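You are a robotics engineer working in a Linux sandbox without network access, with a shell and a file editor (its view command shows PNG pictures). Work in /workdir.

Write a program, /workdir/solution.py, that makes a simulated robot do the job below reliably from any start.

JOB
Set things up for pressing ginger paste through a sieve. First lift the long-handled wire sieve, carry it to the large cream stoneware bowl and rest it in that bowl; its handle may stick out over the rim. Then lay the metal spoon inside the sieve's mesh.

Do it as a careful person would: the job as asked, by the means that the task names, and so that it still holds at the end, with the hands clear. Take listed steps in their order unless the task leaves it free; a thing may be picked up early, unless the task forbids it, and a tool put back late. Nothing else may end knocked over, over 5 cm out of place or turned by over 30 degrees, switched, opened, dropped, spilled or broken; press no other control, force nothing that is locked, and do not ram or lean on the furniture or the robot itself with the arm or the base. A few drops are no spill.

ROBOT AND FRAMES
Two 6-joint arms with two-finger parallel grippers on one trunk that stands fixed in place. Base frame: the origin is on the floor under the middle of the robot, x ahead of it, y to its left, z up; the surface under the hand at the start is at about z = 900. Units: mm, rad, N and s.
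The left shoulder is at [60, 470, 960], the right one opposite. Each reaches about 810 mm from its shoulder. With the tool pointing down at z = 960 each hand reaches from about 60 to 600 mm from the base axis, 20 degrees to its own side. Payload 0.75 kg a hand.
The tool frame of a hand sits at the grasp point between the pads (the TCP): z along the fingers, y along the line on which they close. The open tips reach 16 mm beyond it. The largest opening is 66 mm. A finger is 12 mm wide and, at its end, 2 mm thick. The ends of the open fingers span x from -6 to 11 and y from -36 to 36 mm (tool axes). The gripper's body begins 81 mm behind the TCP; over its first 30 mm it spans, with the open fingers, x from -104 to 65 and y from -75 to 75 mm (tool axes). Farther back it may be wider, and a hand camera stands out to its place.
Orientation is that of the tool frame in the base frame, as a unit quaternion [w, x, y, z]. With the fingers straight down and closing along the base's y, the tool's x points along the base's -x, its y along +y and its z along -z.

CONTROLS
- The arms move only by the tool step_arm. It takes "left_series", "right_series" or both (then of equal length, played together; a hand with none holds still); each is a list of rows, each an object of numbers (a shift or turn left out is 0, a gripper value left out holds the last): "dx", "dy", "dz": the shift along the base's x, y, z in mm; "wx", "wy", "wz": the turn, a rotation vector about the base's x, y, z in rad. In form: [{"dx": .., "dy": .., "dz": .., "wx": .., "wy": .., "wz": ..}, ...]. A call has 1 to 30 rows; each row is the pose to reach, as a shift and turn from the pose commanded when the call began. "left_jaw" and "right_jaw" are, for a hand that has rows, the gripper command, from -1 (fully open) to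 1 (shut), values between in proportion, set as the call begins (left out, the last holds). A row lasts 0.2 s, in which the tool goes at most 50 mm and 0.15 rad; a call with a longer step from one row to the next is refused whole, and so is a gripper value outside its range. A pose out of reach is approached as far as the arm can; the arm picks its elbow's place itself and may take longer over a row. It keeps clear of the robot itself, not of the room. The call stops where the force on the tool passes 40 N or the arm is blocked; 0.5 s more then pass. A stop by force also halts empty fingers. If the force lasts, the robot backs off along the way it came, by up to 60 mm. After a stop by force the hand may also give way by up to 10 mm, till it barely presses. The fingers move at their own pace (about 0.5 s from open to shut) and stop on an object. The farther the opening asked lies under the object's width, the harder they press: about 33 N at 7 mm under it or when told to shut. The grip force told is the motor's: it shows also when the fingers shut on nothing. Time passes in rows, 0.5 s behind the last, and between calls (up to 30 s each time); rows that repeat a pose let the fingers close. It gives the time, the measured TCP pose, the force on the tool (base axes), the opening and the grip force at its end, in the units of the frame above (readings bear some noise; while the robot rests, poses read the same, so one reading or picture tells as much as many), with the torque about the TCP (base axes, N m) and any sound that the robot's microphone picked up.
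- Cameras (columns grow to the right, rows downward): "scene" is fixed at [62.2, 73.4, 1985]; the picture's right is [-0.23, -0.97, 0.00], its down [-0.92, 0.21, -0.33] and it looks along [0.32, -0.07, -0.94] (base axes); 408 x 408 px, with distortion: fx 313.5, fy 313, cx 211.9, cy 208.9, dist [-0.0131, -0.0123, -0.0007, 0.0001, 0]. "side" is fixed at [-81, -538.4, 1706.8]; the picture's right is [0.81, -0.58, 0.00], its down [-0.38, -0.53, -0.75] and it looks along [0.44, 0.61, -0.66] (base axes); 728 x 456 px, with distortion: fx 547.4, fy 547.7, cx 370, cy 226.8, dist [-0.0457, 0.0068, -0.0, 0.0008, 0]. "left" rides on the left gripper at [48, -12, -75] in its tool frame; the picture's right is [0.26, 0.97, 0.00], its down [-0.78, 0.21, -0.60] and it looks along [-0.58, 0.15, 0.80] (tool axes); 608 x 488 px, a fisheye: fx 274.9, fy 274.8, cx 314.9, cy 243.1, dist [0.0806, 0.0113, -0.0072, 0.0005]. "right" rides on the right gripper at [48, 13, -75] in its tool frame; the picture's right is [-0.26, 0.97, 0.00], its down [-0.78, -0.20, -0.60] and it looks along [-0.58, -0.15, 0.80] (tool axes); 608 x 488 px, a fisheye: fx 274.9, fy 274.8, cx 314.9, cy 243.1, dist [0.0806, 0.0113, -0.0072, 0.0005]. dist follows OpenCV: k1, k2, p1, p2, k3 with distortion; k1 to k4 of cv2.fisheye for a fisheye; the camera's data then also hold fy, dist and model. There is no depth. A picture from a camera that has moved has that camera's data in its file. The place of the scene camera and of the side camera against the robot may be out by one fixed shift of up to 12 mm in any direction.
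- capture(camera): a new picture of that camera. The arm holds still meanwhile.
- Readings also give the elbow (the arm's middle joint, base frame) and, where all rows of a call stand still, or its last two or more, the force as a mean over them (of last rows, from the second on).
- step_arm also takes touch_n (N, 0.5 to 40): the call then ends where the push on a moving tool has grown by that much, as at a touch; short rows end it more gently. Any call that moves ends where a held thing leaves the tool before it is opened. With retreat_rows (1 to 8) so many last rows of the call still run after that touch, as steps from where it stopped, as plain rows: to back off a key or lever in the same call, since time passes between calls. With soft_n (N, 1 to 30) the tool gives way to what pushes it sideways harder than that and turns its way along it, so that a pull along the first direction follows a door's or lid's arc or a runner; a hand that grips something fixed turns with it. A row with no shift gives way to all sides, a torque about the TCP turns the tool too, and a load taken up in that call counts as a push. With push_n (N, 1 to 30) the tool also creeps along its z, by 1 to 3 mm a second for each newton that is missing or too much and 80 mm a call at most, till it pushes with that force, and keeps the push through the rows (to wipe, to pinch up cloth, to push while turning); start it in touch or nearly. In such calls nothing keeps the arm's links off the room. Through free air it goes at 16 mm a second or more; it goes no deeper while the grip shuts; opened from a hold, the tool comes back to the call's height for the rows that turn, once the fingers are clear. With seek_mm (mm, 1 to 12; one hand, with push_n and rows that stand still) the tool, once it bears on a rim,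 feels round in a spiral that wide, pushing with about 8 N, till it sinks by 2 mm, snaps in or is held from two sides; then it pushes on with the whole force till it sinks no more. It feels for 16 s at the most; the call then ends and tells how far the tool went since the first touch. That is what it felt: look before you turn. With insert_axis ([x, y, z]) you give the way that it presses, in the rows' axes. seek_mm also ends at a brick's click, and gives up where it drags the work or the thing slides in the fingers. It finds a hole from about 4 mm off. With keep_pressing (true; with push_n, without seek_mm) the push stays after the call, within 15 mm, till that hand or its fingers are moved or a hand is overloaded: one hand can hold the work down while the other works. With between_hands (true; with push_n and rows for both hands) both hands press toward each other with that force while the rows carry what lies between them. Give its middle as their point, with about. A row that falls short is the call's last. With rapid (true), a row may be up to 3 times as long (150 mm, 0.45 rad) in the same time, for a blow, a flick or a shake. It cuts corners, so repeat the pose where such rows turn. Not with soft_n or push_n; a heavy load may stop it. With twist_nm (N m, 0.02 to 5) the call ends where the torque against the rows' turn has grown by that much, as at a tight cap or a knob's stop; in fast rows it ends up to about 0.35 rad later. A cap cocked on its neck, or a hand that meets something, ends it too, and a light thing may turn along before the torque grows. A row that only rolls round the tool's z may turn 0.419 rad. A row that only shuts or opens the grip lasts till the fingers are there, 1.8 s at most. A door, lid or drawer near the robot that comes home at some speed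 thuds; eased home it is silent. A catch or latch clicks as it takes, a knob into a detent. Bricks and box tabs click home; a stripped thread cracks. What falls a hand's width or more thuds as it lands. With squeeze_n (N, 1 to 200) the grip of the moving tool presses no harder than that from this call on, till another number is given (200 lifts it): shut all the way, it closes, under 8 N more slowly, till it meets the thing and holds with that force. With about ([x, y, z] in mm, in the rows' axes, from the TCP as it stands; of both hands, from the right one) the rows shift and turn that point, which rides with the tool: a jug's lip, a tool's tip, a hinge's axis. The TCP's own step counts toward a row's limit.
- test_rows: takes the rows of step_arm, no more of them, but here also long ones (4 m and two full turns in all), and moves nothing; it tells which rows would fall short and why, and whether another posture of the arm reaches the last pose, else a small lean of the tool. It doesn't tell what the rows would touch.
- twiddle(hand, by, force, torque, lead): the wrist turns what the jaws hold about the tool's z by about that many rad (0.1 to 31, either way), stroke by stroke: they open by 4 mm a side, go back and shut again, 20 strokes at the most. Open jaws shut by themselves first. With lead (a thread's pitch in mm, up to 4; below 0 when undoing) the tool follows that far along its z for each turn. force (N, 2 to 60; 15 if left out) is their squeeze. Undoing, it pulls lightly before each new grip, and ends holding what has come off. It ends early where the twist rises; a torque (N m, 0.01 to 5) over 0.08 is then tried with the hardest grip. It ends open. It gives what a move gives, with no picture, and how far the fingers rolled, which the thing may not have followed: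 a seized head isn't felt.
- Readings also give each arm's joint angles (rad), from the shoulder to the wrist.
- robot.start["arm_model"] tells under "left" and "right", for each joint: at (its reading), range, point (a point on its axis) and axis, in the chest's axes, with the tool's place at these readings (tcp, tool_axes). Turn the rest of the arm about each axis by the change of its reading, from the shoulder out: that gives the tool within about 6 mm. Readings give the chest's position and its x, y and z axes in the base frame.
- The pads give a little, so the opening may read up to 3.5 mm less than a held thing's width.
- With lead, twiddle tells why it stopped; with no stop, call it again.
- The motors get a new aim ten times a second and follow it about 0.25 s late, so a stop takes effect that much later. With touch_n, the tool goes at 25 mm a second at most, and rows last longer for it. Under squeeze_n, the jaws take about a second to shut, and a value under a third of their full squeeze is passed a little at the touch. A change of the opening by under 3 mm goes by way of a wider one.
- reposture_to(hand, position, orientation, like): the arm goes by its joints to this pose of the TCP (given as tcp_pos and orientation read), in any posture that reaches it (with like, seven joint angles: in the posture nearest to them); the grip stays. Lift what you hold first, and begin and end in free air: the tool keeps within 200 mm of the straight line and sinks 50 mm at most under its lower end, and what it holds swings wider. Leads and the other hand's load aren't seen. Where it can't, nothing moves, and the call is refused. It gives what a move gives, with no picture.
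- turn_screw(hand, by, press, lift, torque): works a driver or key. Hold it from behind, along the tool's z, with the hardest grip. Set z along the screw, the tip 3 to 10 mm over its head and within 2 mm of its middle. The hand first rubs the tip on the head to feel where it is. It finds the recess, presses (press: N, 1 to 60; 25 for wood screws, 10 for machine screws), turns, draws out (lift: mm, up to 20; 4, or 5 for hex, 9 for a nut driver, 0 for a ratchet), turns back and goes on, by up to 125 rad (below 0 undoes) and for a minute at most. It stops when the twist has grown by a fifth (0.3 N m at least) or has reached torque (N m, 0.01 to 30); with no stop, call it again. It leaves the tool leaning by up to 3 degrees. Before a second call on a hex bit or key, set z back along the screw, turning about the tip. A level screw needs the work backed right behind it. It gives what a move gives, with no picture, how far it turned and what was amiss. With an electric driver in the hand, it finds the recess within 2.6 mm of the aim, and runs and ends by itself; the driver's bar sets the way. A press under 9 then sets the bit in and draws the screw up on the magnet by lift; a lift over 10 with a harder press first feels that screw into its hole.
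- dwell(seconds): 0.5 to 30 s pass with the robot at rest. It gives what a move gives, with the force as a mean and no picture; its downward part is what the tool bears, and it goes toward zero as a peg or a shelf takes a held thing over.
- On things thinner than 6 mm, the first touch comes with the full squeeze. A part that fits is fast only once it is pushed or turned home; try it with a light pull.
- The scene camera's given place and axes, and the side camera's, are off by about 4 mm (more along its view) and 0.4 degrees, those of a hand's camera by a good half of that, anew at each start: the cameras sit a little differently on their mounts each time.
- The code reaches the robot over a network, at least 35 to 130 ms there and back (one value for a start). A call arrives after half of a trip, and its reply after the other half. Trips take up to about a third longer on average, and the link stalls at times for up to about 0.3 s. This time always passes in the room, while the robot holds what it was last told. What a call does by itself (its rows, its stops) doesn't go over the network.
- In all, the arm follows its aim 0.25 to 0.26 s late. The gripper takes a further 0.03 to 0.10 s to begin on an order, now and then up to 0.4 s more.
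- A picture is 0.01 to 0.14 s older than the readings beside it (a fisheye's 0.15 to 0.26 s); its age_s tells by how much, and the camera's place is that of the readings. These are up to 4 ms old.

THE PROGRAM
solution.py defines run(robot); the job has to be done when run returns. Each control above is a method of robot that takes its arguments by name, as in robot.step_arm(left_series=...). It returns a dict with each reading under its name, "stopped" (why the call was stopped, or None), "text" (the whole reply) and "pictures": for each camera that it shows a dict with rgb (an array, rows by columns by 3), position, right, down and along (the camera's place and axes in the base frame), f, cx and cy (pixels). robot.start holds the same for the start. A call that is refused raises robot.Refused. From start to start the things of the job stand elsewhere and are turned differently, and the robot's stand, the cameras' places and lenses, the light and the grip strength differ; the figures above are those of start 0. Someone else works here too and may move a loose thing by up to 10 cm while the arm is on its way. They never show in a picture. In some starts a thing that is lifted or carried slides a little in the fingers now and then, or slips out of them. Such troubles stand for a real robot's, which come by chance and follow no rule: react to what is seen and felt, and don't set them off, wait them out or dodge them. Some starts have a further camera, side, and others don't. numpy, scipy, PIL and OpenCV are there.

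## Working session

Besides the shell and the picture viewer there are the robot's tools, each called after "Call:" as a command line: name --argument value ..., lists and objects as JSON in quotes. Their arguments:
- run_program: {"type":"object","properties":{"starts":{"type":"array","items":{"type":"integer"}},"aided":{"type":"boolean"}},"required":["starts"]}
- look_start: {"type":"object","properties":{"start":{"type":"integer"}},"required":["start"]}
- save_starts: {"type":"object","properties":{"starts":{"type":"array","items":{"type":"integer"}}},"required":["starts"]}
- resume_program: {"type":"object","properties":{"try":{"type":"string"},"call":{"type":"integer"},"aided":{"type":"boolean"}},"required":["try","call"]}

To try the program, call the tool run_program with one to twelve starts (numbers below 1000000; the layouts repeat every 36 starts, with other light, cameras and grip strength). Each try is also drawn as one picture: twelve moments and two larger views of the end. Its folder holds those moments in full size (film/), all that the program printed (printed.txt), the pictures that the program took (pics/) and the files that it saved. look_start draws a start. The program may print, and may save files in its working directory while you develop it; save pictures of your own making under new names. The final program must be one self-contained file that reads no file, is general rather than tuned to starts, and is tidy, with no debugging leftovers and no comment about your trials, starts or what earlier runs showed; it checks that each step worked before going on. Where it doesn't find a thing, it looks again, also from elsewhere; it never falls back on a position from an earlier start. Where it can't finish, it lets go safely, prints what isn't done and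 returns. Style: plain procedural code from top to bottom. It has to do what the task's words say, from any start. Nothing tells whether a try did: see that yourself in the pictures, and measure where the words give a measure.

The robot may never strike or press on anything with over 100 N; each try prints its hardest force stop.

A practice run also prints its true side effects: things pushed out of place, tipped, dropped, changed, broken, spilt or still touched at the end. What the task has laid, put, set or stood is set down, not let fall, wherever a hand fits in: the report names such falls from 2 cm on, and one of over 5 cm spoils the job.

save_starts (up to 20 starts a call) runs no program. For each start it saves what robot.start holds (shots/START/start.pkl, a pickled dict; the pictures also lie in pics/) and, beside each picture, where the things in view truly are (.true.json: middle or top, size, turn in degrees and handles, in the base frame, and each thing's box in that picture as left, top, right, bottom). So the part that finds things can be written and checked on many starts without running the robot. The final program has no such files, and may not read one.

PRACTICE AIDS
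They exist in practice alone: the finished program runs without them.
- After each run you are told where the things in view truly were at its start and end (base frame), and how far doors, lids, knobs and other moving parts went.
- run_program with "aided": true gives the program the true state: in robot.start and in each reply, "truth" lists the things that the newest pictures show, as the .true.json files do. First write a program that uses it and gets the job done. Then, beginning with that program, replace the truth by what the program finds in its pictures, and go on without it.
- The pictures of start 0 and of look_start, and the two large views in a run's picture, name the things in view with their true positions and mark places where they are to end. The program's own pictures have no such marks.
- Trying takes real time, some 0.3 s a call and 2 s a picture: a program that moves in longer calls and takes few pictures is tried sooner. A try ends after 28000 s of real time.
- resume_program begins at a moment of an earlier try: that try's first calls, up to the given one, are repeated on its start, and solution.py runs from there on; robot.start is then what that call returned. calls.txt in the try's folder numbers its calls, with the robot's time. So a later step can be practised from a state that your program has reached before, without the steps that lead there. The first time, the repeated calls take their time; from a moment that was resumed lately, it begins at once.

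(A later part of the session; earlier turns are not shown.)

```bash
cd /workdir && cat src/3_move.py src/4_act.py
```

```text
# Moving

def hand_pose(job, hand):
    w, x, y, z = job["reading"][hand + "_orientation"]
    return posed(job["reading"][hand + "_tcp_pos"], Rot.from_quat([x, y, z, w]) * TOOL_DOWN)


def opening(job, hand):
    return job["reading"][hand + "_grip_width"]


def play(job, hand, poses, **options):
    """One call that takes the hand through the poses; False if it was stopped."""
    start = hand_pose(job, hand)
    shifts = np.c_[poses[:, :3] - start[:3], (turns(poses) * turns(start).inv()).as_rotvec()]
    rows = [dict(zip(("dx", "dy", "dz", "wx", "wy", "wz"), row.tolist())) for row in shifts]
    try:
        job["reading"] = job["robot"].step_arm(**{hand + "_series": rows}, **options)
    except job["robot"].Refused:
        return False
    return not job["reading"]["stopped"]


def glide(job, hand, goal, step=30, **options):
    """Move to the goal at about step mm a row; a stop ends it, unless it came from friction in a stretched arm."""
    for _ in range(4):
        start = hand_pose(job, hand)
        trace = np.vstack([start, between(hand, start, goal, 20)])
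        length = np.linalg.norm(np.diff(trace[:, :3], axis=0), axis=1).max()
        angle = (turns(trace[1:]) * turns(trace[:-1]).inv()).magnitude().max()
        count = int(20 * max(length, 300 * angle) / step) + 1
        poses = between(hand, start, goal, count)[:29]
        if play(job, hand, np.vstack([poses, poses[-1]]), **options):
            if count <= 29:
                return True
        else:
            here = hand_pose(job, hand)
            if arm_joints(hand, here[None])[2][0] < EASY_STRETCH - 5 or np.linalg.norm(here[:3] - start[:3]) < 8:
                break
    return False


def settle(job, hand, goal, step=15, within=2.5):
    """Move to the goal and take up what the soft joints leave over."""
    for _ in range(3):
        if not glide(job, hand, goal, step):
            return False
        if np.linalg.norm(hand_pose(job, hand)[:3] - drawn_in(hand, goal[None])[0, :3]) < within:
            break
    return True


def set_jaws(job, hand, width, squeeze=200, rows=5):
    poses = np.tile(hand_pose(job, hand), (rows, 1))
    return play(job, hand, poses, squeeze_n=squeeze, **{hand + "_jaw": 1 - width / 33})


def travel(job, hand, goal, tree, load=None):
    """Go to the goal over whatever stands in the way."""
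    corners, _ = route(hand, hand_pose(job, hand), goal, tree, load)
    for corner in corners[:2]:
        if np.linalg.norm(corner[:3] - hand_pose(job, hand)[:3]) > 8 and not glide(job, hand, corner):
            return False
    return settle(job, hand, goal, 20)


def step_in(job, hand, goal, tree):
    """Go straight to a goal close by, or across and then down where the straight way is tight."""
    room = headroom(hand, between(hand, hand_pose(job, hand), goal, 15), tree, None)
    return settle(job, hand, goal, 20) if room.min() > 12 else travel(job, hand, goal, tree)


def bear_down(job, hand, **options):
    """Let the hand creep down for a moment, or keep it lightly on what it has met."""
    return play(job, hand, np.tile(hand_pose(job, hand), (7, 1)), push_n=3, insert_axis=[0, 0, -1], **options)


def sink(job, hand, lowest):
    """Let the hand creep down till it bears on something or has come to the lowest height."""
    while hand_pose(job, hand)[2] > lowest:
        top = hand_pose(job, hand)[2]
        if not bear_down(job, hand):
            return False
        if top - hand_pose(job, hand)[2] < 2:
            break
    return True


def touch_down(job, hand, goal, height, beyond=30):
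    """Lower the hand from that height over the goal till it bears on something or is that far beyond the goal."""
    return settle(job, hand, raised(goal, height), 12) and sink(job, hand, goal[2] - beyond)


def lift(job, hand, mm):
    goal = drawn_in(hand, raised(hand_pose(job, hand), mm)[None], STRETCH if mm < 50 else EASY_STRETCH)[0]
    return settle(job, hand, goal, 12, within=12)


def park(job, hand):
    """Raise the empty hand and take it aside, out of the cameras' sight lines."""
    if np.linalg.norm(hand_pose(job, hand)[:3] - PARK[hand][:3]) > 40:
        lift(job, hand, max(1180 - hand_pose(job, hand)[2], 0))
        glide(job, hand, PARK[hand], 40, **{hand + "_jaw": -1})


# Looking

def picture(job, name):
    view = dict(job["robot"].capture(camera=name)["pictures"][name], weight=1.0)
    mask = np.pad(np.ones(np.subtract(view["rgb"].shape[:2], 2), np.uint8), 1)
    if name in HANDS:
        mask &= past_fingers(view, hand_pose(job, name), opening(job, name))
    return dict(view, field=feature_field(view["rgb"], mask))


def room_views(job):
    return [picture(job, name) for name in job["robot"].start["pictures"] if name not in HANDS]


def seek(job, finder, views, least):
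    """The pose that the finder gives; where the views don't show the thing, the hands look from elsewhere."""
    pose, score = finder(views)
    for y, pitch in ((250, 20), (100, 35)):
        for hand, side in zip(HANDS, (-1, 1)):
            if score < least:
                glide(job, hand, np.array([350, side * y, 1200, -40 * side, pitch, 0.0]))
                pose, score = finder([picture(job, hand)])
                park(job, hand)
    return pose if score >= least else None


def beside(views, job, *names):
    """The views with the named things blanked out."""
    outlines = {"bowl": [np.r_[ring(136), ring(80, z=-125)]],
                "sieve": [np.r_[ring(94), ring(50, z=-70)], grid([-112, 244], [-18, 18], [0])]}
    for name in names:
        for outline in outlines[name]:
            views = without(views, placed(job[name], outline))
    return views


def survey(job):
    """Park the hands and find bowl, sieve and clutter; gives the room's views with these blanked, or None."""
    for hand in HANDS:
        park(job, hand)
    fixed = room_views(job)
    job["bowl"] = seek(job, find_bowl, fixed, 0.55)
    if job["bowl"] is None:
        return None
    inside = find_sieve_in_bowl(fixed, job["bowl"])
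    job["sieve"] = seek(job, lambda views: max(inside, find_sieve(beside(views, job, "bowl")), key=lambda fit: fit[1]),
                        fixed, 0.33)
    if job["sieve"] is None:
        return None
    if job["ground"] is None:
        job["ground"] = np.array([job["bowl"], *chain(job["sieve"], grid([-60, 150], *[[0]] * 5))])[:, :2]
    marks = np.r_[shifted(BOWL_RIM, job["bowl"]), shifted(SIEVE_WIRE, job["sieve"])]
    views = beside(fixed + [aligned(picture(job, hand), marks) for hand in HANDS], job, "bowl", "sieve")
    job["clutter"] = np.zeros((0, 3))
    for name in CLUTTER:
        pose, score = find_clutter(views, name, job["ground"][:3])
        if score > 0.3:
            solid = placed(pose, CLUTTER[name][2])
            job["clutter"], views = np.r_[job["clutter"], solid], without(views, solid)
    return views[:len(fixed)]


def sight(job, hand, name, swing, anchor=0):
    """Where the hand's camera sees the thing, near where it is thought to be; None if it isn't there.

    The pose fits best at anchor mm along the thing; its yaw may differ by swing degrees from what was thought.
    """
    view, pose = picture(job, hand), job[name]
    lying = name == "sieve" and not in_bowl(job)
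    if name == "bowl":
        search = bowl_outline(view["position"] - pose[:3]), [pose], swing, 6
    elif name == "spoon":
        search = spoon_outline(placed(invert(pose), view["position"][None])[0]), [pose], swing, 2
    elif lying:
        search = SIEVE, [on_counter(name, *pose[[0, 1, 3]]) + tip for tip in (0, TIPPED)], swing, 5
    else:
        search = SIEVE, [pose], swing, 6
    seen, score = find_near(view, *search)
    if score < 0.2 or (swing and abs(wrap(seen[3] - pose[3])) > 20):
        return None
    if lying:
        tipped = seen[4] + pose[4] < -30
        pose = on_counter(name, 0, 0, seen[3]) + TIPPED * tipped + [0, 0, 0, 0, 0, np.clip(seen[5], -5, 5)]
    elif name == "sieve":
        pose = np.r_[pose[:3], seen[3], pose[4:]]
    at = [anchor, 0, 0, 0, 0, 0]
    return pose + (chain(seen, at) - chain(pose, at)) * [1, 1, 0, 0, 0, 0]


def locate_spoon(job, views):
    """The spoon on the counter, but not at a place where a hand has twice looked for it in vain."""
    def finder(views):
        for pose in job["mirages"]:
            if (apart(job["mirages"], pose) < 30).sum() > 1:
                views = without(views, placed(pose, ring(100, 30)))
        return find_spoon(views, job["ground"][:3])
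    return seek(job, finder, views, 0.2)


def spoon_in_mesh(job):
    """Look into the sieve from above."""
    tree = surroundings(job, "sieve")
    hand, pose = overlook(job, tree)
    travel(job, hand, pose, tree)
    view = picture(job, hand)
    park(job, hand)
    sieve, score = find_near(view, SIEVE, [job["sieve"]], 16, 6)
    return score > 0.2 and find_spoon_in_sieve(view, sieve)[1] > 0.33


def in_bowl(job):
    return apart(job["sieve"], job["bowl"]) < 45


def shift_all(job, name, seen):
    """Bring the places from the room's cameras into line with where a hand sees one of the things."""
    shift = (seen - job[name]) * [1, 1, 0, 0, 0, 0]
    for key in ("bowl", "sieve", "spoon", "via"):
        if job[key] is not None:
            job[key] = job[key] + shift
    job["clutter"], job[name] = job["clutter"] + shift[:3], seen


def bowl_marks(job):
    return [find_bowl([view]) for view in room_views(job)]


def follow_bowl(job, name):
    """Shift the goal of the named thing as far as the room's cameras have seen the bowl move; True if it has."""
    marks = bowl_marks(job)
    score, old, new = max(((min(a[1], b[1]), a[0], b[0]) for a, b in zip(job["marks"], marks)), key=lambda mark: mark[0])
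    if score < 0.45 or apart(old, new) < 10:
        return False
    job["marks"] = marks
    for key in ("bowl", "sieve") if name == "spoon" else ("bowl",):
        job[key] = job[key] + (new - old) * [1, 1, 0, 0, 0, 0]
    return True


# Handling

def holds(job, hand, name):
    """A spoon gripped on its edge is too thin to show in the opening, but it raises the grip force."""
    width, force = opening(job, hand), job["reading"][hand + "_grasp_force"]
    if name == "sieve":
        return 16 < width < 34
    return 0.8 < width < 42 or (width < 42 and force > 1.07 * job["idle force"][hand])


def inspect_goal(job, hand, name, grip):
    """Look at where the thing is to go with the hand still empty; gives the pose seen, or None."""
    target, tree = TARGET[name], surroundings(job, "sieve")
    goal = chain(plan_rest(job, name, hand, carried(name, grip))[1], carried(name, grip))
    if not travel(job, hand, lookout(hand, goal, job[target], tree), tree):
        return None
    job["marks"] = bowl_marks(job)
    seen = sight(job, hand, target, 16 if target == "sieve" else 0)
    if seen is None or apart(seen, job[target]) > 45:
        return None
    shift_all(job, target, seen)
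    return seen


def approach(job, hand, name, grip):
    """Bring the hand close to the thing, correcting its place on the way; False if it isn't found there."""
    tree = surroundings(job, "sieve")
    middle = chain(job[name], [50 if name == "sieve" else 20, 0, 0, 0, 0, 0])
    if not travel(job, hand, lookout(hand, chain(job[name], grip), middle, tree), tree):
        return False
    seen = sight(job, hand, name, 12 if name == "sieve" else 32, grip[0])
    if seen is None or apart(seen, job[name]) > 45:
        job["mirages"] += [job[name]] if name == "spoon" else []
        return False
    shift_all(job, name, seen)
    set_jaws(job, hand, 54 if name == "sieve" else 4 if dragging(name, grip) else 42, rows=2)
    for _ in range(2):
        tree = obstacles(job, name)
        if not step_in(job, hand, threshold(hand, chain(job[name], grip), tree), tree):
            return False
        if dragging(name, grip):  # from so low down, the camera can't judge the range
            break
        seen = sight(job, hand, name, 12 if name == "sieve" else 0, grip[0])
        change = np.inf if seen is None else apart(chain(seen, grip), chain(job[name], grip))
        if change > 32:
            return False
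        shift_all(job, name, seen)
        if change < 10:
            break
    return True


def hanging(pose):
    """How far the hand must rise from this pose for the sieve to lean on it, with the mesh still on the counter."""
    return COUNTER + 75 + 117 * np.sin(np.radians(LEANING - pose[4])) - pose[2]


def grip_sieve(job, hand, grip):
    """Raise the handle in a light grip, so that it turns till its end bears on the hand, and only then grip hard.

    The fingers converge toward their tips, so a wide opening tells that the handle isn't deep enough between them.
    """
    goal = chain(job["sieve"], grip)
    rise = hanging(goal) + 6
    for _ in range(3):
        if not settle(job, hand, goal, 10):
            break
        set_jaws(job, hand, 0, squeeze=12)
        if 16 < opening(job, hand) < 22.4:
            settle(job, hand, raised(goal, rise), 10)
            set_jaws(job, hand, 0)
            if 16 < opening(job, hand) < 24:
                return True
            set_jaws(job, hand, 0, squeeze=5)
            settle(job, hand, goal, 8)
        set_jaws(job, hand, 54)
        goal = chain(goal, [0, 0, -7, 0, 0, 0])
    return False


def grip_spoon(job, hand, grip):
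    """Shut the fingers in two stages, with their tips kept on the counter."""
    return (touch_down(job, hand, chain(job["spoon"], grip), 12)
            and bear_down(job, hand, **{hand + "_jaw": 1 - 16 / 33})
            and bear_down(job, hand, **{hand + "_jaw": 1}))


def drag_spoon(job, hand, grip):
    """Stretch the arm right out, set the fingertips into the far half of the spoon's head and draw it closer."""
    start, end = chain(job["spoon"], grip), chain(job["via"], grip)
    farther = 14 * (start - np.r_[SHOULDER[hand], 0, 0, 0]) * [1, 1, 0, 0, 0, 0] / apart(start, SHOULDER[hand])
    shares = np.linspace(0, 1, 21)[1:, None]
    if settle(job, hand, raised(start, 20), 12):
        play(job, hand, hand_pose(job, hand) + np.minimum(5 * shares[:6], 1) * farther)
        if sink(job, hand, start[2] - 15):
            play(job, hand, hand_pose(job, hand) + shares * wrap(end - start), push_n=4, insert_axis=[0, 0, -1])
    lift(job, hand, 45)


def pick_up(job, hand, name, grip):
    """Shut the hand on the thing and lift it a little; True if it is held."""
    shut = grip_sieve(job, hand, grip) if name == "sieve" else grip_spoon(job, hand, grip)
    if not (shut and holds(job, hand, name)):
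        return False
    lift(job, hand, 35)
    return holds(job, hand, name)


def load_of(name, grip):
    """The held thing as balls in the hand's frame; the sieve may hang a little lower than it should."""
    solid, sags = (SIEVE_SOLID, (0, 9)) if name == "sieve" else (SPOON_SOLID, (0,))
    return np.vstack([np.c_[placed(invert(carried(name, grip) + [0, 0, 0, 0, sag, 0]), solid), solid[:, 3]] for sag in sags])


def carry(job, hand, name, grip, goal):
    return travel(job, hand, goal, obstacles(job, name), load_of(name, grip)) and holds(job, hand, name)


def let_go(job, hand):
    """Ease the grip so that the thing settles, then open and draw the hand off."""
    set_jaws(job, hand, 0, squeeze=2)
    set_jaws(job, hand, min(opening(job, hand) + 22, 66))
    lift(job, hand, 70)


def set_aside(job, hand, name, grip, place):
    """Set the held thing down on the counter."""
    goal = chain(place, np.r_[grip[:3], carried(name, grip)[3], grip[4:]])
    height = hanging(goal) if name == "sieve" else 0
    for _ in range(2):
        if holds(job, hand, name) and not carry(job, hand, name, grip, raised(goal, height + 28)):
            lift(job, hand, 30)
        else:
            break
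    if holds(job, hand, name) and name == "sieve":
        settle(job, hand, raised(goal, height - 12), 10)
        set_jaws(job, hand, 0, squeeze=5)
        settle(job, hand, goal, 8)
    elif holds(job, hand, name):
        touch_down(job, hand, goal, 14)
    let_go(job, hand)


def lay_in(job, hand, name, grip):
    """Carry the held thing over its goal and lower it in; False if it didn't get there."""
    for _ in range(4):
        cost, rest = plan_rest(job, name, hand, carried(name, grip))
        goal = chain(rest, carried(name, grip))
        if cost > 150 or not carry(job, hand, name, grip, raised(goal, 135 if name == "sieve" else 75)):
            return False
        if follow_bowl(job, name):
            continue
        if name == "spoon":
            return touch_down(job, hand, goal, 40, -6)
        return settle(job, hand, raised(goal, 20), 12) and set_jaws(job, hand, 0, squeeze=9) and touch_down(job, hand, goal, 20)
    return False


def move(job, name):
    """One go at the thing: to its goal, or to a place where it can be gripped better."""
    cost, hand, grip, job["via"] = plan_move(job, name)
    if cost > 100:
        return
    set_jaws(job, hand, 0)
    job["idle force"][hand] = job["reading"][hand + "_grasp_force"]
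    set_jaws(job, hand, 66, rows=2)
    aim = inspect_goal(job, hand, name, grip) if job["via"] is None else job[TARGET[name]]
    if aim is None or not approach(job, hand, name, grip):
        job["setbacks"] += 0.5
        return
    if dragging(name, grip):
        drag_spoon(job, hand, grip)
        return
    home, held = job[name], pick_up(job, hand, name, grip)
    if held and job["via"] is not None:
        set_aside(job, hand, name, grip, job["via"])
        return
    if held:
        job["carried"] = name
        shift_all(job, TARGET[name], aim)
    if held and lay_in(job, hand, name, grip):
        let_go(job, hand)
    else:
        job["setbacks"] += 1
        set_aside(job, hand, name, grip, home)


def run(robot):
    job = {"robot": robot, "reading": robot.start, "ground": None, "via": None, "carried": None,
           "idle force": {}, "mirages": [], "setbacks": 0}
    trouble = "it did not work out in sixteen goes"
    for _ in range(16):
        views = survey(job)
        if views is None:
            trouble = "the bowl or the sieve is nowhere to be seen"
            break
        if in_bowl(job):
            if job["carried"] == "spoon" and spoon_in_mesh(job):
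                print("Done: the sieve rests in the bowl and the spoon lies in its mesh.")
                return
            job["spoon"] = locate_spoon(job, views)
            if job["spoon"] is None:
                trouble = "the spoon is nowhere to be seen"
                break
        else:
            pose, score = find_spoon(views, job["ground"][:3])
            job["spoon"] = pose if score > 0.2 else None
        if job["spoon"] is not None:
            job["ground"] = np.r_[job["ground"], job["spoon"][None, :2]][:4]
        move(job, "spoon" if in_bowl(job) else "sieve")
    for hand in HANDS:
        park(job, hand)
    placed_sieve = views is not None and in_bowl(job)
    print("Not done:", "the spoon is not in the sieve;" if placed_sieve else "sieve and spoon are not in place;", trouble)
```

```bash
cd /workdir && cat src/1_vision.py src/1b_find.py src/debug.py; cat lg.sh ed.py
```

```text
# Seeing

def line(corners, step, weight=1.0):
    """Model rows (point, direction, edge weight, texture weight) along a polyline."""
    corners = np.asarray(corners, float)
    along = np.r_[0, np.cumsum(np.linalg.norm(np.diff(corners, axis=0), axis=1))]
    count = max(2, round(along[-1] / step))
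    at = (np.arange(count) + 0.5) * along[-1] / count
    here, ahead = (np.stack([np.interp(s, along, c) for c in corners.T], 1) for s in (at, at + 0.5))
    return np.c_[here, 2 * (ahead - here), np.full(count, weight), np.zeros(count)]


def spots(points, weight):
    """Model rows for places that look busy (positive weight) or calm (negative weight)."""
    return np.c_[np.asarray(points, float), np.tile([1, 0, 0, 0, weight], (len(points), 1))]


def mirrored(half):
    half = np.array(half, float)
    return np.r_[half, half[-2::-1] * [1, -1, 1]]


def shifted(model, pose):
    return np.c_[placed(pose, model), turns(pose).apply(model[:, 3:6]), model[:, 6:]]


def project(cam, points):
    """Pixel columns and rows of points in the base frame."""
    axes = np.array([cam["right"], cam["down"], cam["along"]], np.float32)
    local = (np.asarray(points, np.float32) - np.asarray(cam["position"], np.float32)) @ axes.T
    x, y, z = local[..., 0], local[..., 1], local[..., 2]
    k = [float(v) for v in cam["dist"]]
    if cam["model"] == "fisheye":
        r = np.hypot(x, y) + 1e-6
        t = np.minimum(np.arctan2(r, z), 1.7)
        s = t * t
        gain = t * (1 + s * (k[0] + s * (k[1] + s * (k[2] + s * k[3])))) / r
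    else:
        z = np.maximum(z, 1.0)
        s = np.minimum((x * x + y * y) / (z * z), 1.5)
        gain = (1 + s * (k[0] + s * k[1])) / z
    return cam["f"] * x * gain + cam["cx"], cam["fy"] * y * gain + cam["cy"]


def past_fingers(cam, pose, width):
    """Mask of the part of a hand camera's picture that shows the room."""
    rows, columns = np.indices(cam["rgb"].shape[:2]) - np.array([cam["cy"], cam["cx"]])[:, None, None]
    mask = ((np.hypot(columns, rows) < 1.2 * cam["f"]) & (rows < 0.55 * cam["f"])).astype(np.uint8)
    for side in (-1, 1):
        finger = np.r_[grid([-7, 7], [0, 3], [-17]), grid([-15, 10], [0, 24], [20]), grid([-30, 20], [0, 60], [60])]
        blot(cam, mask, placed(pose, (finger + [0, width / 2, 0]) * [1, side, 1]))
    return cv2.erode(mask, np.ones((11, 11)))


def blot(cam, image, points):
    """Blank the outline of the points in an image of that camera."""
    cv2.fillConvexPoly(image, cv2.convexHull(np.stack(project(cam, points), 1).astype(np.int32)), (0, 0, 0, 0))


def feature_field(rgb, mask):
    """Per pixel: two channels for the direction of a crisp edge, one for how busy it is, one for the mask."""
    rgb = cv2.GaussianBlur(rgb.astype(np.float32), (0, 0), 0.7)
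    rgb = rgb - cv2.GaussianBlur(rgb, (0, 0), 2.5)
    gx = cv2.Sobel(rgb, cv2.CV_32F, 1, 0, scale=1 / 8)
    gy = cv2.Sobel(rgb, cv2.CV_32F, 0, 1, scale=1 / 8)
    xx, yy, xy = (gx * gx).mean(2), (gy * gy).mean(2), (gx * gy).mean(2)
    total = xx + yy + max(4.0, 9 * np.percentile((xx + yy)[mask > 0], 40))
    return (np.dstack([yy - xx, -2 * xy, xx + yy, total]) * (mask / total)[..., None]).astype(np.float32)


def tinted(view, low, high):
    """The view with a colour range (hue, saturation, value) in place of busyness."""
    field = view["field"].copy()
    inside = cv2.inRange(cv2.cvtColor(view["rgb"], cv2.COLOR_RGB2HSV), low, high) > 0
    field[..., 2] = np.where(inside, 1, -0.5) * field[..., 3]
    return dict(view, field=field)


def thin_only(view):
    """The view with the borders between large light and dark areas turned into shapeless clutter."""
    pixels = view["f"] / np.linalg.norm(view["position"] - [500, 0, COUNTER])
    shade = np.log(cv2.medianBlur(view["rgb"], 2 * int(20 * pixels) + 1).mean(2) + 10)
    steep = pixels * np.hypot(*np.gradient(cv2.GaussianBlur(shade, (0, 0), 9 * pixels))) > 0.014
    return dict(view, field=np.where(steep[..., None], view["field"][..., 3:] * np.float32([0, 0, 1, 1]), view["field"]))


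def without(views, points):
    views = [dict(view, field=view["field"].copy()) for view in views]
    for view in views:
        blot(view, view["field"], points)
    return views


def scores(views, model, poses, blur):
    """How well the model matches at each pose, summed over the views; blur is in mm."""
    total = np.zeros(len(poses))
    for view in views:
        sigma = blur * view["f"] / np.linalg.norm(view["position"] - placed(poses[len(poses) // 2], model).mean(0))
        field = cv2.GaussianBlur(view["field"], (0, 0), max(0.6, sigma))
        for part in np.array_split(np.arange(len(poses)), 1 + len(poses) * len(model) // 200000):
            turn = turns(poses[part]).as_matrix().astype(np.float32).transpose(0, 2, 1)
            points = model[:, :3].astype(np.float32) @ turn + poses[part, None, :3].astype(np.float32)
            u, v = project(view, points)
            du, dv = project(view, points + model[:, 3:6].astype(np.float32) @ turn)
            du, dv = du - u, dv - v
            seen = cv2.remap(field, u, v, cv2.INTER_LINEAR)
            along = (seen[..., 0] * (du * du - dv * dv) + seen[..., 1] * 2 * du * dv) / (du * du + dv * dv + 1e-9)
            total[part] += view["weight"] * np.maximum(along @ model[:, 6] + seen[..., 2] @ model[:, 7], 0)
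    return total / np.maximum(model[:, 6:], 0).sum()


def refine(views, model, pose, spread, blurs, trust=None):
    """The best matching pose near the given one, and its score; trust is a pose and its likely errors."""
    mean, spread = np.array(pose, float), np.array(spread, float)
    cov = np.diag(spread ** 2)
    for blur in blurs:
        cov = cov + np.diag((0.08 * blur * spread) ** 2)
        for _ in range(6):
            poses = RNG.multivariate_normal(mean, cov, 250)
            value = scores(views, model, poses, blur)
            if trust is not None:
                value = value / max(value.max(), 0.01) - 0.01 * (((poses - trust[0]) / trust[1]) ** 2).sum(1)
            best = poses[np.argsort(-value)[:25]]
            cov = 0.3 * cov + 0.7 * (best - mean).T @ (best - mean) / len(best)
            mean = best.mean(0)
    return mean, scores(views, model, mean[None], blurs[-1])[0]


def peaks(views, model, poses, blur, count):
    """The best matching poses, some way apart."""
    found = []
    for pose in poses[np.argsort(-scores(views, model, poses, blur))[:3000]]:
        if len(found) < count and all(apart(pose, other) > 25 for other in found):
            found.append(pose)
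    return found


def aligned(view, model):
    """The view of a hand's camera, turned so that it agrees with a model of known things in the base frame."""
    model = shifted(model, np.r_[-view["position"], 0, 0, 0])
    angles = np.arange(-7.5, 8, 1.5)
    start = peaks([view], model[::2], grid(*view["position"][:, None], angles, angles, angles), 4, 1)[0]
    back = turns(refine([view], model, start, [0, 0, 0, 1, 1, 1], (3, 2))[0]).inv()
    return dict(view, **{axis: back.apply(view[axis]) for axis in ("right", "down", "along")})


# What things look like

def drum(foot, top, height, base=0):
    """Model of an upright round thing: rims, sides and the colour inside."""
    low, high = ring(foot, z=base, count=16)[1:], ring(top, z=height, count=16)[1:]
    inside = np.linspace(low, high, 4)[:, ::2].reshape(-1, 3) * [0.7, 0.7, 1]
    sides = [line(ends, 40, 0.5) for ends in zip(low, high)]
    return np.vstack([line(ring(foot, z=base), 14), line(ring(top, z=height), 14), *sides, spots(inside, 0.7)])


def column(radius, top, x=0.0):
    """Points on the side and top of an upright cylinder."""
    side = [ring(radius, x=x, z=z, count=int(radius / 1.5)) for z in np.arange(top, 0, -12)]
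    return np.vstack(side + [ring(r, x=x, z=top, count=int(r / 1.5) + 1) for r in np.arange(0, radius, 12)])


def box(x, y, z):
    return np.c_[[x, x, -x, -x, x], [-y, y, y, -y, -y], [z] * 5]


YELLOW = (20, 130, 80), (32, 255, 255)
CLUTTER = {  # colour range, model, solid shape, span of the turns to try
    "reamer": (YELLOW, np.r_[line(ring(61, z=125), 10), spots(np.r_[ring(50, z=125, count=16), ring(25, z=120, count=8)], 1),
                             spots([(66, 0, 125)], 2), line([(70, 0, 115), (98, 0, 105)], 6)],
               np.r_[column(66, 132), column(25, 158), column(18, 122, 82)], 360),
    "jar": (YELLOW, drum(37, 35, 128), column(44, 132), 1),
    "bottle": (((88, 55, 30), (112, 255, 190)), drum(29, 29, 140), np.r_[column(40, 170), column(30, 205)], 1),
    "tub": (((0, 0, 130), (180, 70, 255)), drum(72, 89, 207), np.r_[column(94, 208), column(112, 208)[:75]], 1),
    "pan": (((0, 0, 0), (180, 255, 75)), np.r_[line(box(122, 65, 68), 14), spots(box(105, 48, 68), 2), spots(box(45, 48, 68), 2),
                                               spots(np.r_[box(145, 45, 68), box(90, 88, 68), box(30, 88, 68)], -1.5)],
            grid(np.linspace(-122, 122, 21), np.linspace(-65, 65, 12), [40, 68]), 180),
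}
BOWL_RIM = line(ring(127), 10)
SIEVE_RIM = line(ring(88, z=-1), 8)
SIEVE_MESH = spots(np.r_[ring(68, z=-25, count=13)[1:], ring(42, z=-55, count=9)[1:]], 1)
SIEVE_WIRE = np.r_[SIEVE_RIM, line(mirrored([(86, 20, 0), (120, 9.3, 0), (226, 12.2, 0), (234, 9, 0), (238, 0, 0)]), 4.5),
                   line(mirrored([(-88, 16, 0), (-100, 16, 0), (-106, 10, 0), (-106, 0, 0)]), 8)]
SIEVE = np.r_[SIEVE_WIRE, SIEVE_MESH]
SPOON_GLINTS = spots(np.r_[ring(20, 11, 63, 6, 9)[1:], [(56, 0, 2), (70, 0, 2)]], 1)
SPOON_HEAD = np.r_[line(ring(31, 19.5, 63, 13), 7), SPOON_GLINTS]
SPOON_STEM = line(mirrored([(33, 2.8, 14), (22, 2.5, 16), (-8, 3.3, 11.5), (-38, 5, 5.5), (-60, 6, 2), (-86, 6, 1.5), (-94, 0, 2)]), 6)
SPOON_CLEAR = spots(np.r_[np.delete(ring(44, 32, 63, 0, 14)[1:], [5, 6, 7], 0), grid(np.arange(-90, 21, 18), [-17, 17], [0]),
                          grid([-108, -116, -124, -132], [0], [0])], -1.5)
SPOON = np.r_[SPOON_HEAD, SPOON_STEM, SPOON_CLEAR]


def bowl_outline(eye):
    """Model of the bowl seen from nearby: all round, the rim or the collar's lower edge, whichever stands out."""
    edges = np.array([line(ring(r, z=z), r / 13) for r, z in ((128, -2), (126, -26))])
    sight_lines = (edges[..., :2] - eye[:2]) / (eye[2] - edges[..., 2:3])
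    return edges[(sight_lines * edges[0, :, :2]).sum(-1).argmax(0), np.arange(edges.shape[1])]


def spoon_outline(eye):
    """Model of the spoon seen from nearby, where the belly of its head shows under the rim."""
    belly = np.vstack([ring(31 * size, 19.5 * size, 63, 13 * size ** 2, 36) for size in np.arange(1, 0, -0.1)])
    sight_lines = (belly[:, :2] - eye[:2]) / (eye[2] - belly[:, 2:])
    edge = belly[cv2.convexHull(sight_lines.astype(np.float32), returnPoints=False)[:, 0]]
    return np.r_[line(np.r_[edge, edge[:1]], 6), SPOON_GLINTS, SPOON_STEM, SPOON_CLEAR]


# Finding things in the whole room

def everywhere(step, z, yaws=(0,), ground=None):
    """Poses all over the counter, or only round the given places on it and not in front of them."""
    poses = grid(np.arange(200, 900, step), np.arange(-700, 600, step), [COUNTER + z], yaws, [0], [0])
    if ground is None:
        return poses
    return poses[(apart(poses[:, None], ground).min(1) < 390) & (poses[:, 0] > ground[:, 0].min() - 70)]


def best_fit(views, model, starts, spread):
    return max((refine(views, model, start, spread, (2, 1)) for start in starts), key=lambda fit: fit[1])


def find_bowl(views):
    return best_fit(views, BOWL_RIM, peaks(views, BOWL_RIM[::2], everywhere(6, 125), 3, 3), [4, 4, 0, 0, 0, 0])


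def find_sieve(views):
    yaws, shifts = np.arange(-180, 180, 2.5), [-6, 0, 6]
    near = np.r_[grid(shifts, shifts, [-2], yaws, [-6.3], [0]), grid(shifts, shifts, [5], yaws, [-21], [0])]
    rims = peaks(views, np.r_[SIEVE_RIM, SIEVE_MESH][::2], everywhere(6, 82), 3, 4)
    starts = [peaks(views, SIEVE_WIRE[::2], rim + near, 3, 1)[0] for rim in rims]
    return best_fit(views, SIEVE, starts, [4, 4, 0, 2, 0, 0])


def find_sieve_in_bowl(views, bowl):
    shifts = np.arange(-24, 25, 6)
    near = grid(shifts, shifts, [-30], np.arange(-180, 180, 2.5), [15.5], [0])
    starts = peaks(views, SIEVE_WIRE[::2], bowl * [1, 1, 1, 0, 0, 0] + near, 3, 2)
    return best_fit(views, SIEVE, starts, [4, 4, 0, 2, 0, 0])


def find_spoon(views, ground):
    """Head and stem must both be there, as a long edge passes for a stem and any clutter for a head."""
    views = [thin_only(view) for view in views]
    blob = np.r_[spots(np.r_[ring(14, z=8, count=8)[1:], [(0, 0, 5)]], 1), spots(ring(42, count=12)[1:], -0.6)]
    near = chain(grid(*[np.arange(-12, 13, 4)] * 2, [0], np.arange(-180, 180, 4), [0], [0]), [-63, 0, 0, 0, 0, 0])
    heads = peaks(views, blob, everywhere(5, 0, ground=ground), 3, 20)
    starts = [peaks(views, SPOON[::2], head + near, 3, 1)[0] for head in heads]
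    starts = np.array(starts)[np.argsort(-spoon_likeness(views, np.array(starts)))[:4]]
    fits = np.array([refine(views, SPOON, start, [4, 4, 0, 3, 0, 0], (2, 1))[0] for start in starts])
    value = spoon_likeness(views, fits)
    return fits[value.argmax()], value.max()


def spoon_likeness(views, poses):
    head, stem = (scores(views, np.r_[part, SPOON_CLEAR * [1, 1, 1, 1, 1, 1, 1, 0.5]], poses, 1.5) for part in (SPOON_HEAD, SPOON_STEM))
    return np.sqrt(head * stem)


def spoon_across(sieve, side, slope, skew):
    """Poses of the spoon with its head in the mesh and its stem on the rim, at that side of the sieve."""
    zero = 0 * side
    on_rim = np.c_[86 * np.cos(np.radians(side)), 86 * np.sin(np.radians(side)), zero, side + 180 + skew, -slope, zero]
    return chain(sieve, chain(on_rim, np.c_[96 - 1.75 * slope, zero, zero, zero, zero, zero]))


def find_spoon_in_sieve(view, sieve):
    """Only what shows within the rim counts; an empty mesh has no long straight edges."""
    outside = np.ones(view["field"].shape, np.float32)
    blot(view, outside, placed(sieve, ring(76)))
    views = [dict(view, field=view["field"] * (1 - outside))]
    poses = spoon_across(sieve, *grid(np.arange(-180, 180, 2), np.arange(6, 43, 6), np.arange(-20, 21, 5)).T)
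    model = SPOON_STEM[SPOON_STEM[:, 0] > -45]
    return max((refine(views, model, start, [1, 1, 1, 1, 1, 0], (2, 1), (start, [6, 6, 6, 6, 6, 1]))
                for start in peaks(views, model, poses, 2, 3)), key=lambda fit: fit[1])


def find_clutter(views, name, ground):
    colour, model, _, span = CLUTTER[name]
    views = [tinted(view, *colour) for view in views]
    starts = peaks(views, model[::2], everywhere(10, 0, np.arange(0, span % 360 + 1, 15), ground), 5, 3)
    near = grid([-6, 0, 6], [-6, 0, 6], [0], np.arange(0, span, 7.5), [0], [0])
    return best_fit(views, model, [peaks(views, model, start + near, 3, 1)[0] for start in starts], [4, 4, 0, span > 1, 0, 0])


def find_near(view, model, guesses, swing, leeway):
    """Pose and score of a thing in a hand's picture: about where it was guessed, or else a little way off."""
    fits = []
    for guess in guesses:
        for reach, step in ((24, 4), (108, 6)):
            shifts = np.arange(-reach, reach + 1, step)
            near = grid(shifts, shifts, [0], np.arange(-swing, swing + 1, 4), [0], [0])
            for start in peaks([view], model[::3], guess + near[apart(near, [0, 0]) <= reach], 4, 2):
                trust = start, [25, 25, leeway, 3 + swing, 3.5, 3.5]
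                pose, score = refine([view], model, start, [4, 4, 4, 2, 2, 2], (3, 2, 1), trust)
                fits.append((pose, score * (1 if apart(pose, guess) < 30 else 0.8)))
    return max(fits, key=lambda fit: fit[1])


np.set_printoptions(suppress=True, precision=0, linewidth=200)
import io, time as _time
TR = {}
CAMS = ('scene', 'side')
LOG = []
def log(*a):
    b = io.StringIO(); print(*a, file=b); LOG.append(' '.join(b.getvalue().split()).replace('[ ', '[').replace('. ', ' ').replace('.]', ']'))
    open('log.txt', 'w').write('\n'.join(LOG) + '\n')
def truth(n):
    k = {'bowl': 'stoneware mixing bowl'}.get(n, n); t = TR.get(k)
    if t is None: return np.zeros(6) * np.nan
    if n == 'bowl': return np.r_[t['centre'][:2], 1025, 0, 0, 0]
    m = np.array(t['centre']); v = np.array(t['handles'][0]) - m
    if n == 'sieve':
        from scipy.optimize import least_squares
        def res(a):
            R = turns(np.r_[0, 0, 0, a]); tilt = np.degrees(np.arccos(R.apply([0, 0, 1])[2]))
            return np.r_[R.apply([108, 0, 15]) - v, tilt - t['tilt'], wrap(a[0] - t['yaw']), 0.02 * a[2]]
        a = min((least_squares(res, [t['yaw'], 1, r0]) for r0 in (-10, 10)), key=lambda s: s.cost).x
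        return chain(chain(np.r_[m + v, a], [0, 0, 0, 0, -6.3, 0]), [-172, 0, 0, 0, 0, 0])
    return np.r_[m - [0, 0, 9], t['yaw'], np.degrees(np.arctan2(-v[2], np.hypot(v[0], v[1]))) - 2, t['tilt']]
def hook(name, after):
    f = globals()[name]
    def g(*a, **k):
        r = f(*a, **k); after(r, *a, **k); return r
    globals()[name] = g
def state(job, h):
    r = job['reading']; return 't%.0f %s %s w%.1f g%.0f F%s' % (r['t'], h[0], hand_pose(job, h), r[h + '_grip_width'], r[h + '_grasp_force'], np.array(r[h + '_force']))
def on_play(r, job, h, poses, **k):
    if not r: log('  STOP', state(job, h), 'goal', poses[-1], str(job['reading']['stopped'])[16:75])
    for l in job['reading']['text'].split('\n'):
        if 'sound' in l or 'heard' in l: log('  SOUND', l)
hook('play', on_play)
def on_settle(r, job, h, goal, *a, **k):
    e = hand_pose(job, h) - goal
    if np.linalg.norm(e[:3]) > 5: log('  short', wrap(e), 'of', goal)
hook('settle', on_settle)
hook('touch_down', lambda r, job, h, goal, *a: log('  touch', r, state(job, h), 'dz %.0f' % (hand_pose(job, h) - goal)[2]))
hook('sink', lambda r, job, h, z: job.get('via') is not None and abs(job['via'][4]) + abs(job['via'][5]) > 8 and log('  sunk', r, state(job, h)))
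hook('bear_down', lambda r, job, h, **k: k.get(h + '_jaw') == 1 and log('  shut', state(job, h)))
hook('lookout', lambda r, h, g, m, t, l=None: log('  lookout', r, 'room %.0f' % headroom(h, r[None], t, l)[0]))
hook('route', lambda r, *a, **k: r[1] < 8 and log('  route room %.0f top %.0f' % (r[1], r[0][0][2])))
hook('plan_move', lambda r, job, n: flush() or log('PLAN', n, 'cost %.1f' % r[0], r[1], r[2], 'via', r[3]))
hook('plan_rest', lambda r, job, n, h, g: log(' rest cost %.1f' % r[0], r[1], 'hand', chain(r[1], g)))
LAST = {}
hook('find_near', lambda r, *a: LAST.update(near=r, view=a[0], model=a[1]))
def on_sight(r, job, h, n, *a, **k):
    p, s = LAST['near']
    if n == 'sieve' and r is not None and not in_bowl(job): p = np.r_[r[:4], p[4:]]
    log('  sight', n, '%.2f' % s, p, 'err', wrap(p - truth(n)), 'pic', LAST['pic'])
    np.savez('fit%d.npz' % LAST['pic'], pose=p, model=LAST['model'], cam=h, truth=truth(n), name=n, guess=job[n], bowl=job['bowl'], width=job['reading'][h + '_grip_width'], hand=hand_pose(job, h))
hook('sight', on_sight)
for _n, _k in (('find_bowl', 'bowl'), ('find_sieve', 'sieve'), ('find_sieve_in_bowl', 'sieve'), ('find_spoon', 'spoon')):
    hook(_n, lambda r, *a, n=_n, k=_k: LAST.setdefault('s', []).append('%s %.2f %s' % (n[5:], r[1], wrap(r[0] - truth(k))[[0, 1, 3, 4]] if r[1] > .2 else '')))
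hook('find_spoon_in_sieve', lambda r, *a: log('  in mesh %.2f' % r[1], 'sieve %.2f' % LAST['near'][1], 'pic', LAST['pic']))
hook('find_clutter', lambda r, v, n, *a: LAST.setdefault('s', []).append('%s %.1f%s' % (n[:3], r[1], r[0][:2])))
def flush(*a, **k):
    if LAST.get('s'): log('SURVEY', ' | '.join(LAST.pop('s')))
hook('survey', flush)
hook('follow_bowl', lambda r, job, n: log('  follow', r, ' | '.join(LAST.pop('s', [])), 'held', wrap(chain(invert(truth(n)), hand_pose(job, LAST['h']))), 'pic', LAST['pic']))
hook('inspect_goal', lambda r, job, h, n, g: (LAST.update(h=h), log('  marks', ' | '.join(LAST.pop('s', [])))))
hook('seek', lambda r, job, f, v, least: least < 0.3 and flush())
def peek(job, h, what):
    job['robot'].capture(camera=h); log('  ' + what, 'in hand', wrap(chain(invert(truth('sieve')), hand_pose(job, h))), 'sieve', truth('sieve')[2:], state(job, h))
hook('set_jaws', lambda r, job, h, w, **k: w == 0 and 'squeeze' not in k and job['reading'][h + '_grip_width'] > 12 and peek(job, h, 'sq%d' % k.get('squeeze', 200)))
hook('set_jaws', lambda r, job, h, w, **k: k.get('squeeze') == 12 and log('  light', state(job, h)))
hook('drag_spoon', lambda r, job, h, g: (job['robot'].capture(camera=h), log('  dragged', state(job, h), 'spoon', truth('spoon'))))
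hook('let_go', lambda r, job, h: log('  let go', state(job, h)))
hook('lay_in', lambda r, job, h, n, g: log('  lay_in', r, state(job, h)))
hook('pick_up', lambda r, job, h, n, *a: log('  pick_up', r, state(job, h)))
class Spy:
    def __init__(s, r): s.r, s.start, s.Refused, s.n = r, dict(r.start, pictures=dict.fromkeys(CAMS)), r.Refused, 0
    def capture(s, **k):
        r = s.r.capture(**k); s.n += 1; LAST['pic'] = s.n
        for t in r.get('truth', []): TR[t['name']] = t
        return r
    def step_arm(s, **k): s.n += 1; return s.r.step_arm(**k)
_run = run
def run(robot):
    try: _run(Spy(robot))
    finally: log('END sieve', truth('sieve'), 'spoon', truth('spoon'), 'bowl', truth('bowl')[:2])
#!/bin/sh
# compact logs of a run batch
for d in runs/$1*; do echo "== $d"; grep -v "^SURVEY bowl\|^lookout.*room [1-9][0-9]\|^pick_up True\|^let go\|^lay_in True\|^marks\|^short \[-\?[0-9] -\?[0-9] -\?[0-9] " $d/log.txt | sed 's/ F\[[^]]*\]//; s/^sight \([a-z]*\) \([0-9.]*\) \[[^]]*\]/  see \1 \2/; s/bowl \([0-9.]*\) \[[^]]*\]/\1/g' | cut -c1-150 | grep "${2:-.}"; done
def sub(f,a,b):
    f='/workdir/src/'+f+'.py';s=open(f).read(); assert s.count(a)==1,(f,a,s.count(a)); open(f,'w').write(s.replace(a,b))
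def cut(f,a,b,new):
    f='/workdir/src/'+f+'.py';s=open(f).read(); i=s.index(a); j=s.index(b,i) if b else len(s); open(f,'w').write(s[:i]+new+s[j:])
```

```bash
cd /workdir && ls; ls tries 2>/dev/null | tail -20; cat t_plan2.py; cat t_lay.py
```

```text
build.sh
dev.py
dl.py
ed.py
film.py
fit1.py
fits.py
fits2.py
lg.sh
lib0.py
mkprobe.sh
p1.py
p2.py
p3.py
p4.py
p5.py
p6.py
pics
runs
sheet.py
shots
solution.py
src
start0
summary.txt
t_arm.py
t_bowl.py
t_bowl2.py
t_bowl3.py
t_close.py
t_col.py
t_drag.py
t_drag2.py
t_find.py
t_fv.py
t_hard.py
t_lay.py
t_m.py
t_m2.py
t_mesh.py
t_mesh2.py
t_plan.py
t_plan2.py
t_plan3.py
t_plan4.py
t_rect.py
t_scene.py
t_shape.py
t_spoon.py
t_spoonshape.py
t_v1.py
t_v2.py
t_v3.py
t_v4.py
t_x.py
v
vision.py
from t_plan import *
from multiprocessing import Pool
def one(s):
    C,tr=clutter(s);b,sv,sp=things(tr);t0=time.time()
    job=dict(clutter=C,bowl=b,sieve=sv,spoon=sp,setbacks=0);out=['%2d D=%.0f'%(s,apart(b,SHOULDER['right']))]
    job['ground']=np.array([chain(sv,[-60,0,0,0,0,0])[:2],chain(sv,[150,0,0,0,0,0])[:2],b[:2],sp[:2]])
    for name in('sieve','spoon'):
        for k in range(3):
            c,hand,g,via=plan_move(job,name)
            tree=surroundings(job,'sieve') if name=='spoon' else surroundings(job)
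            room=clearance(hand,chain(job[name],g)[None],tree)[0]
            G=carried(name,g)
            if via is None:
                _,rest=plan_rest(job,name,hand,G);h=chain(rest,G)
                out.append('   %s %.1f %s s%.0f y%.0f t%.0f room %.0f -> rest %s hand %s room %.0f'%(name,c,hand,g[0],g[3],g[4],room,(chain(invert(job['sieve']),rest) if name=='spoon' else rest)[3:6],h[2:],clearance(hand,h[None],tree)[0]))
                job[name]=rest
                if name=='sieve': job[name][2]=997;job[name][4]=17
                break
            out.append('   %s %.1f %s s%.0f y%.0f t%.0f room %.0f -> VIA %s'%(name,c,hand,g[0],g[3],g[4],room,via[[0,1,3]]));job[name]=via
    out[0]+=' %.1fs'%(time.time()-t0)
    return '\n'.join(out)
for l in Pool(2).map(one,eval(sys.argv[1])): print(l)
from t_plan import *
for s in range(36):
    C,tr=clutter(s);b,sv,sp=things(tr)
    print(s,'bowl',b[:2],'sieve',sv[[0,1,3]],'spoon',sp[[0,1,3]],'dR %.0f dL %.0f'%(apart(sp,SHOULDER['right']),apart(sp,SHOULDER['left'])))
```

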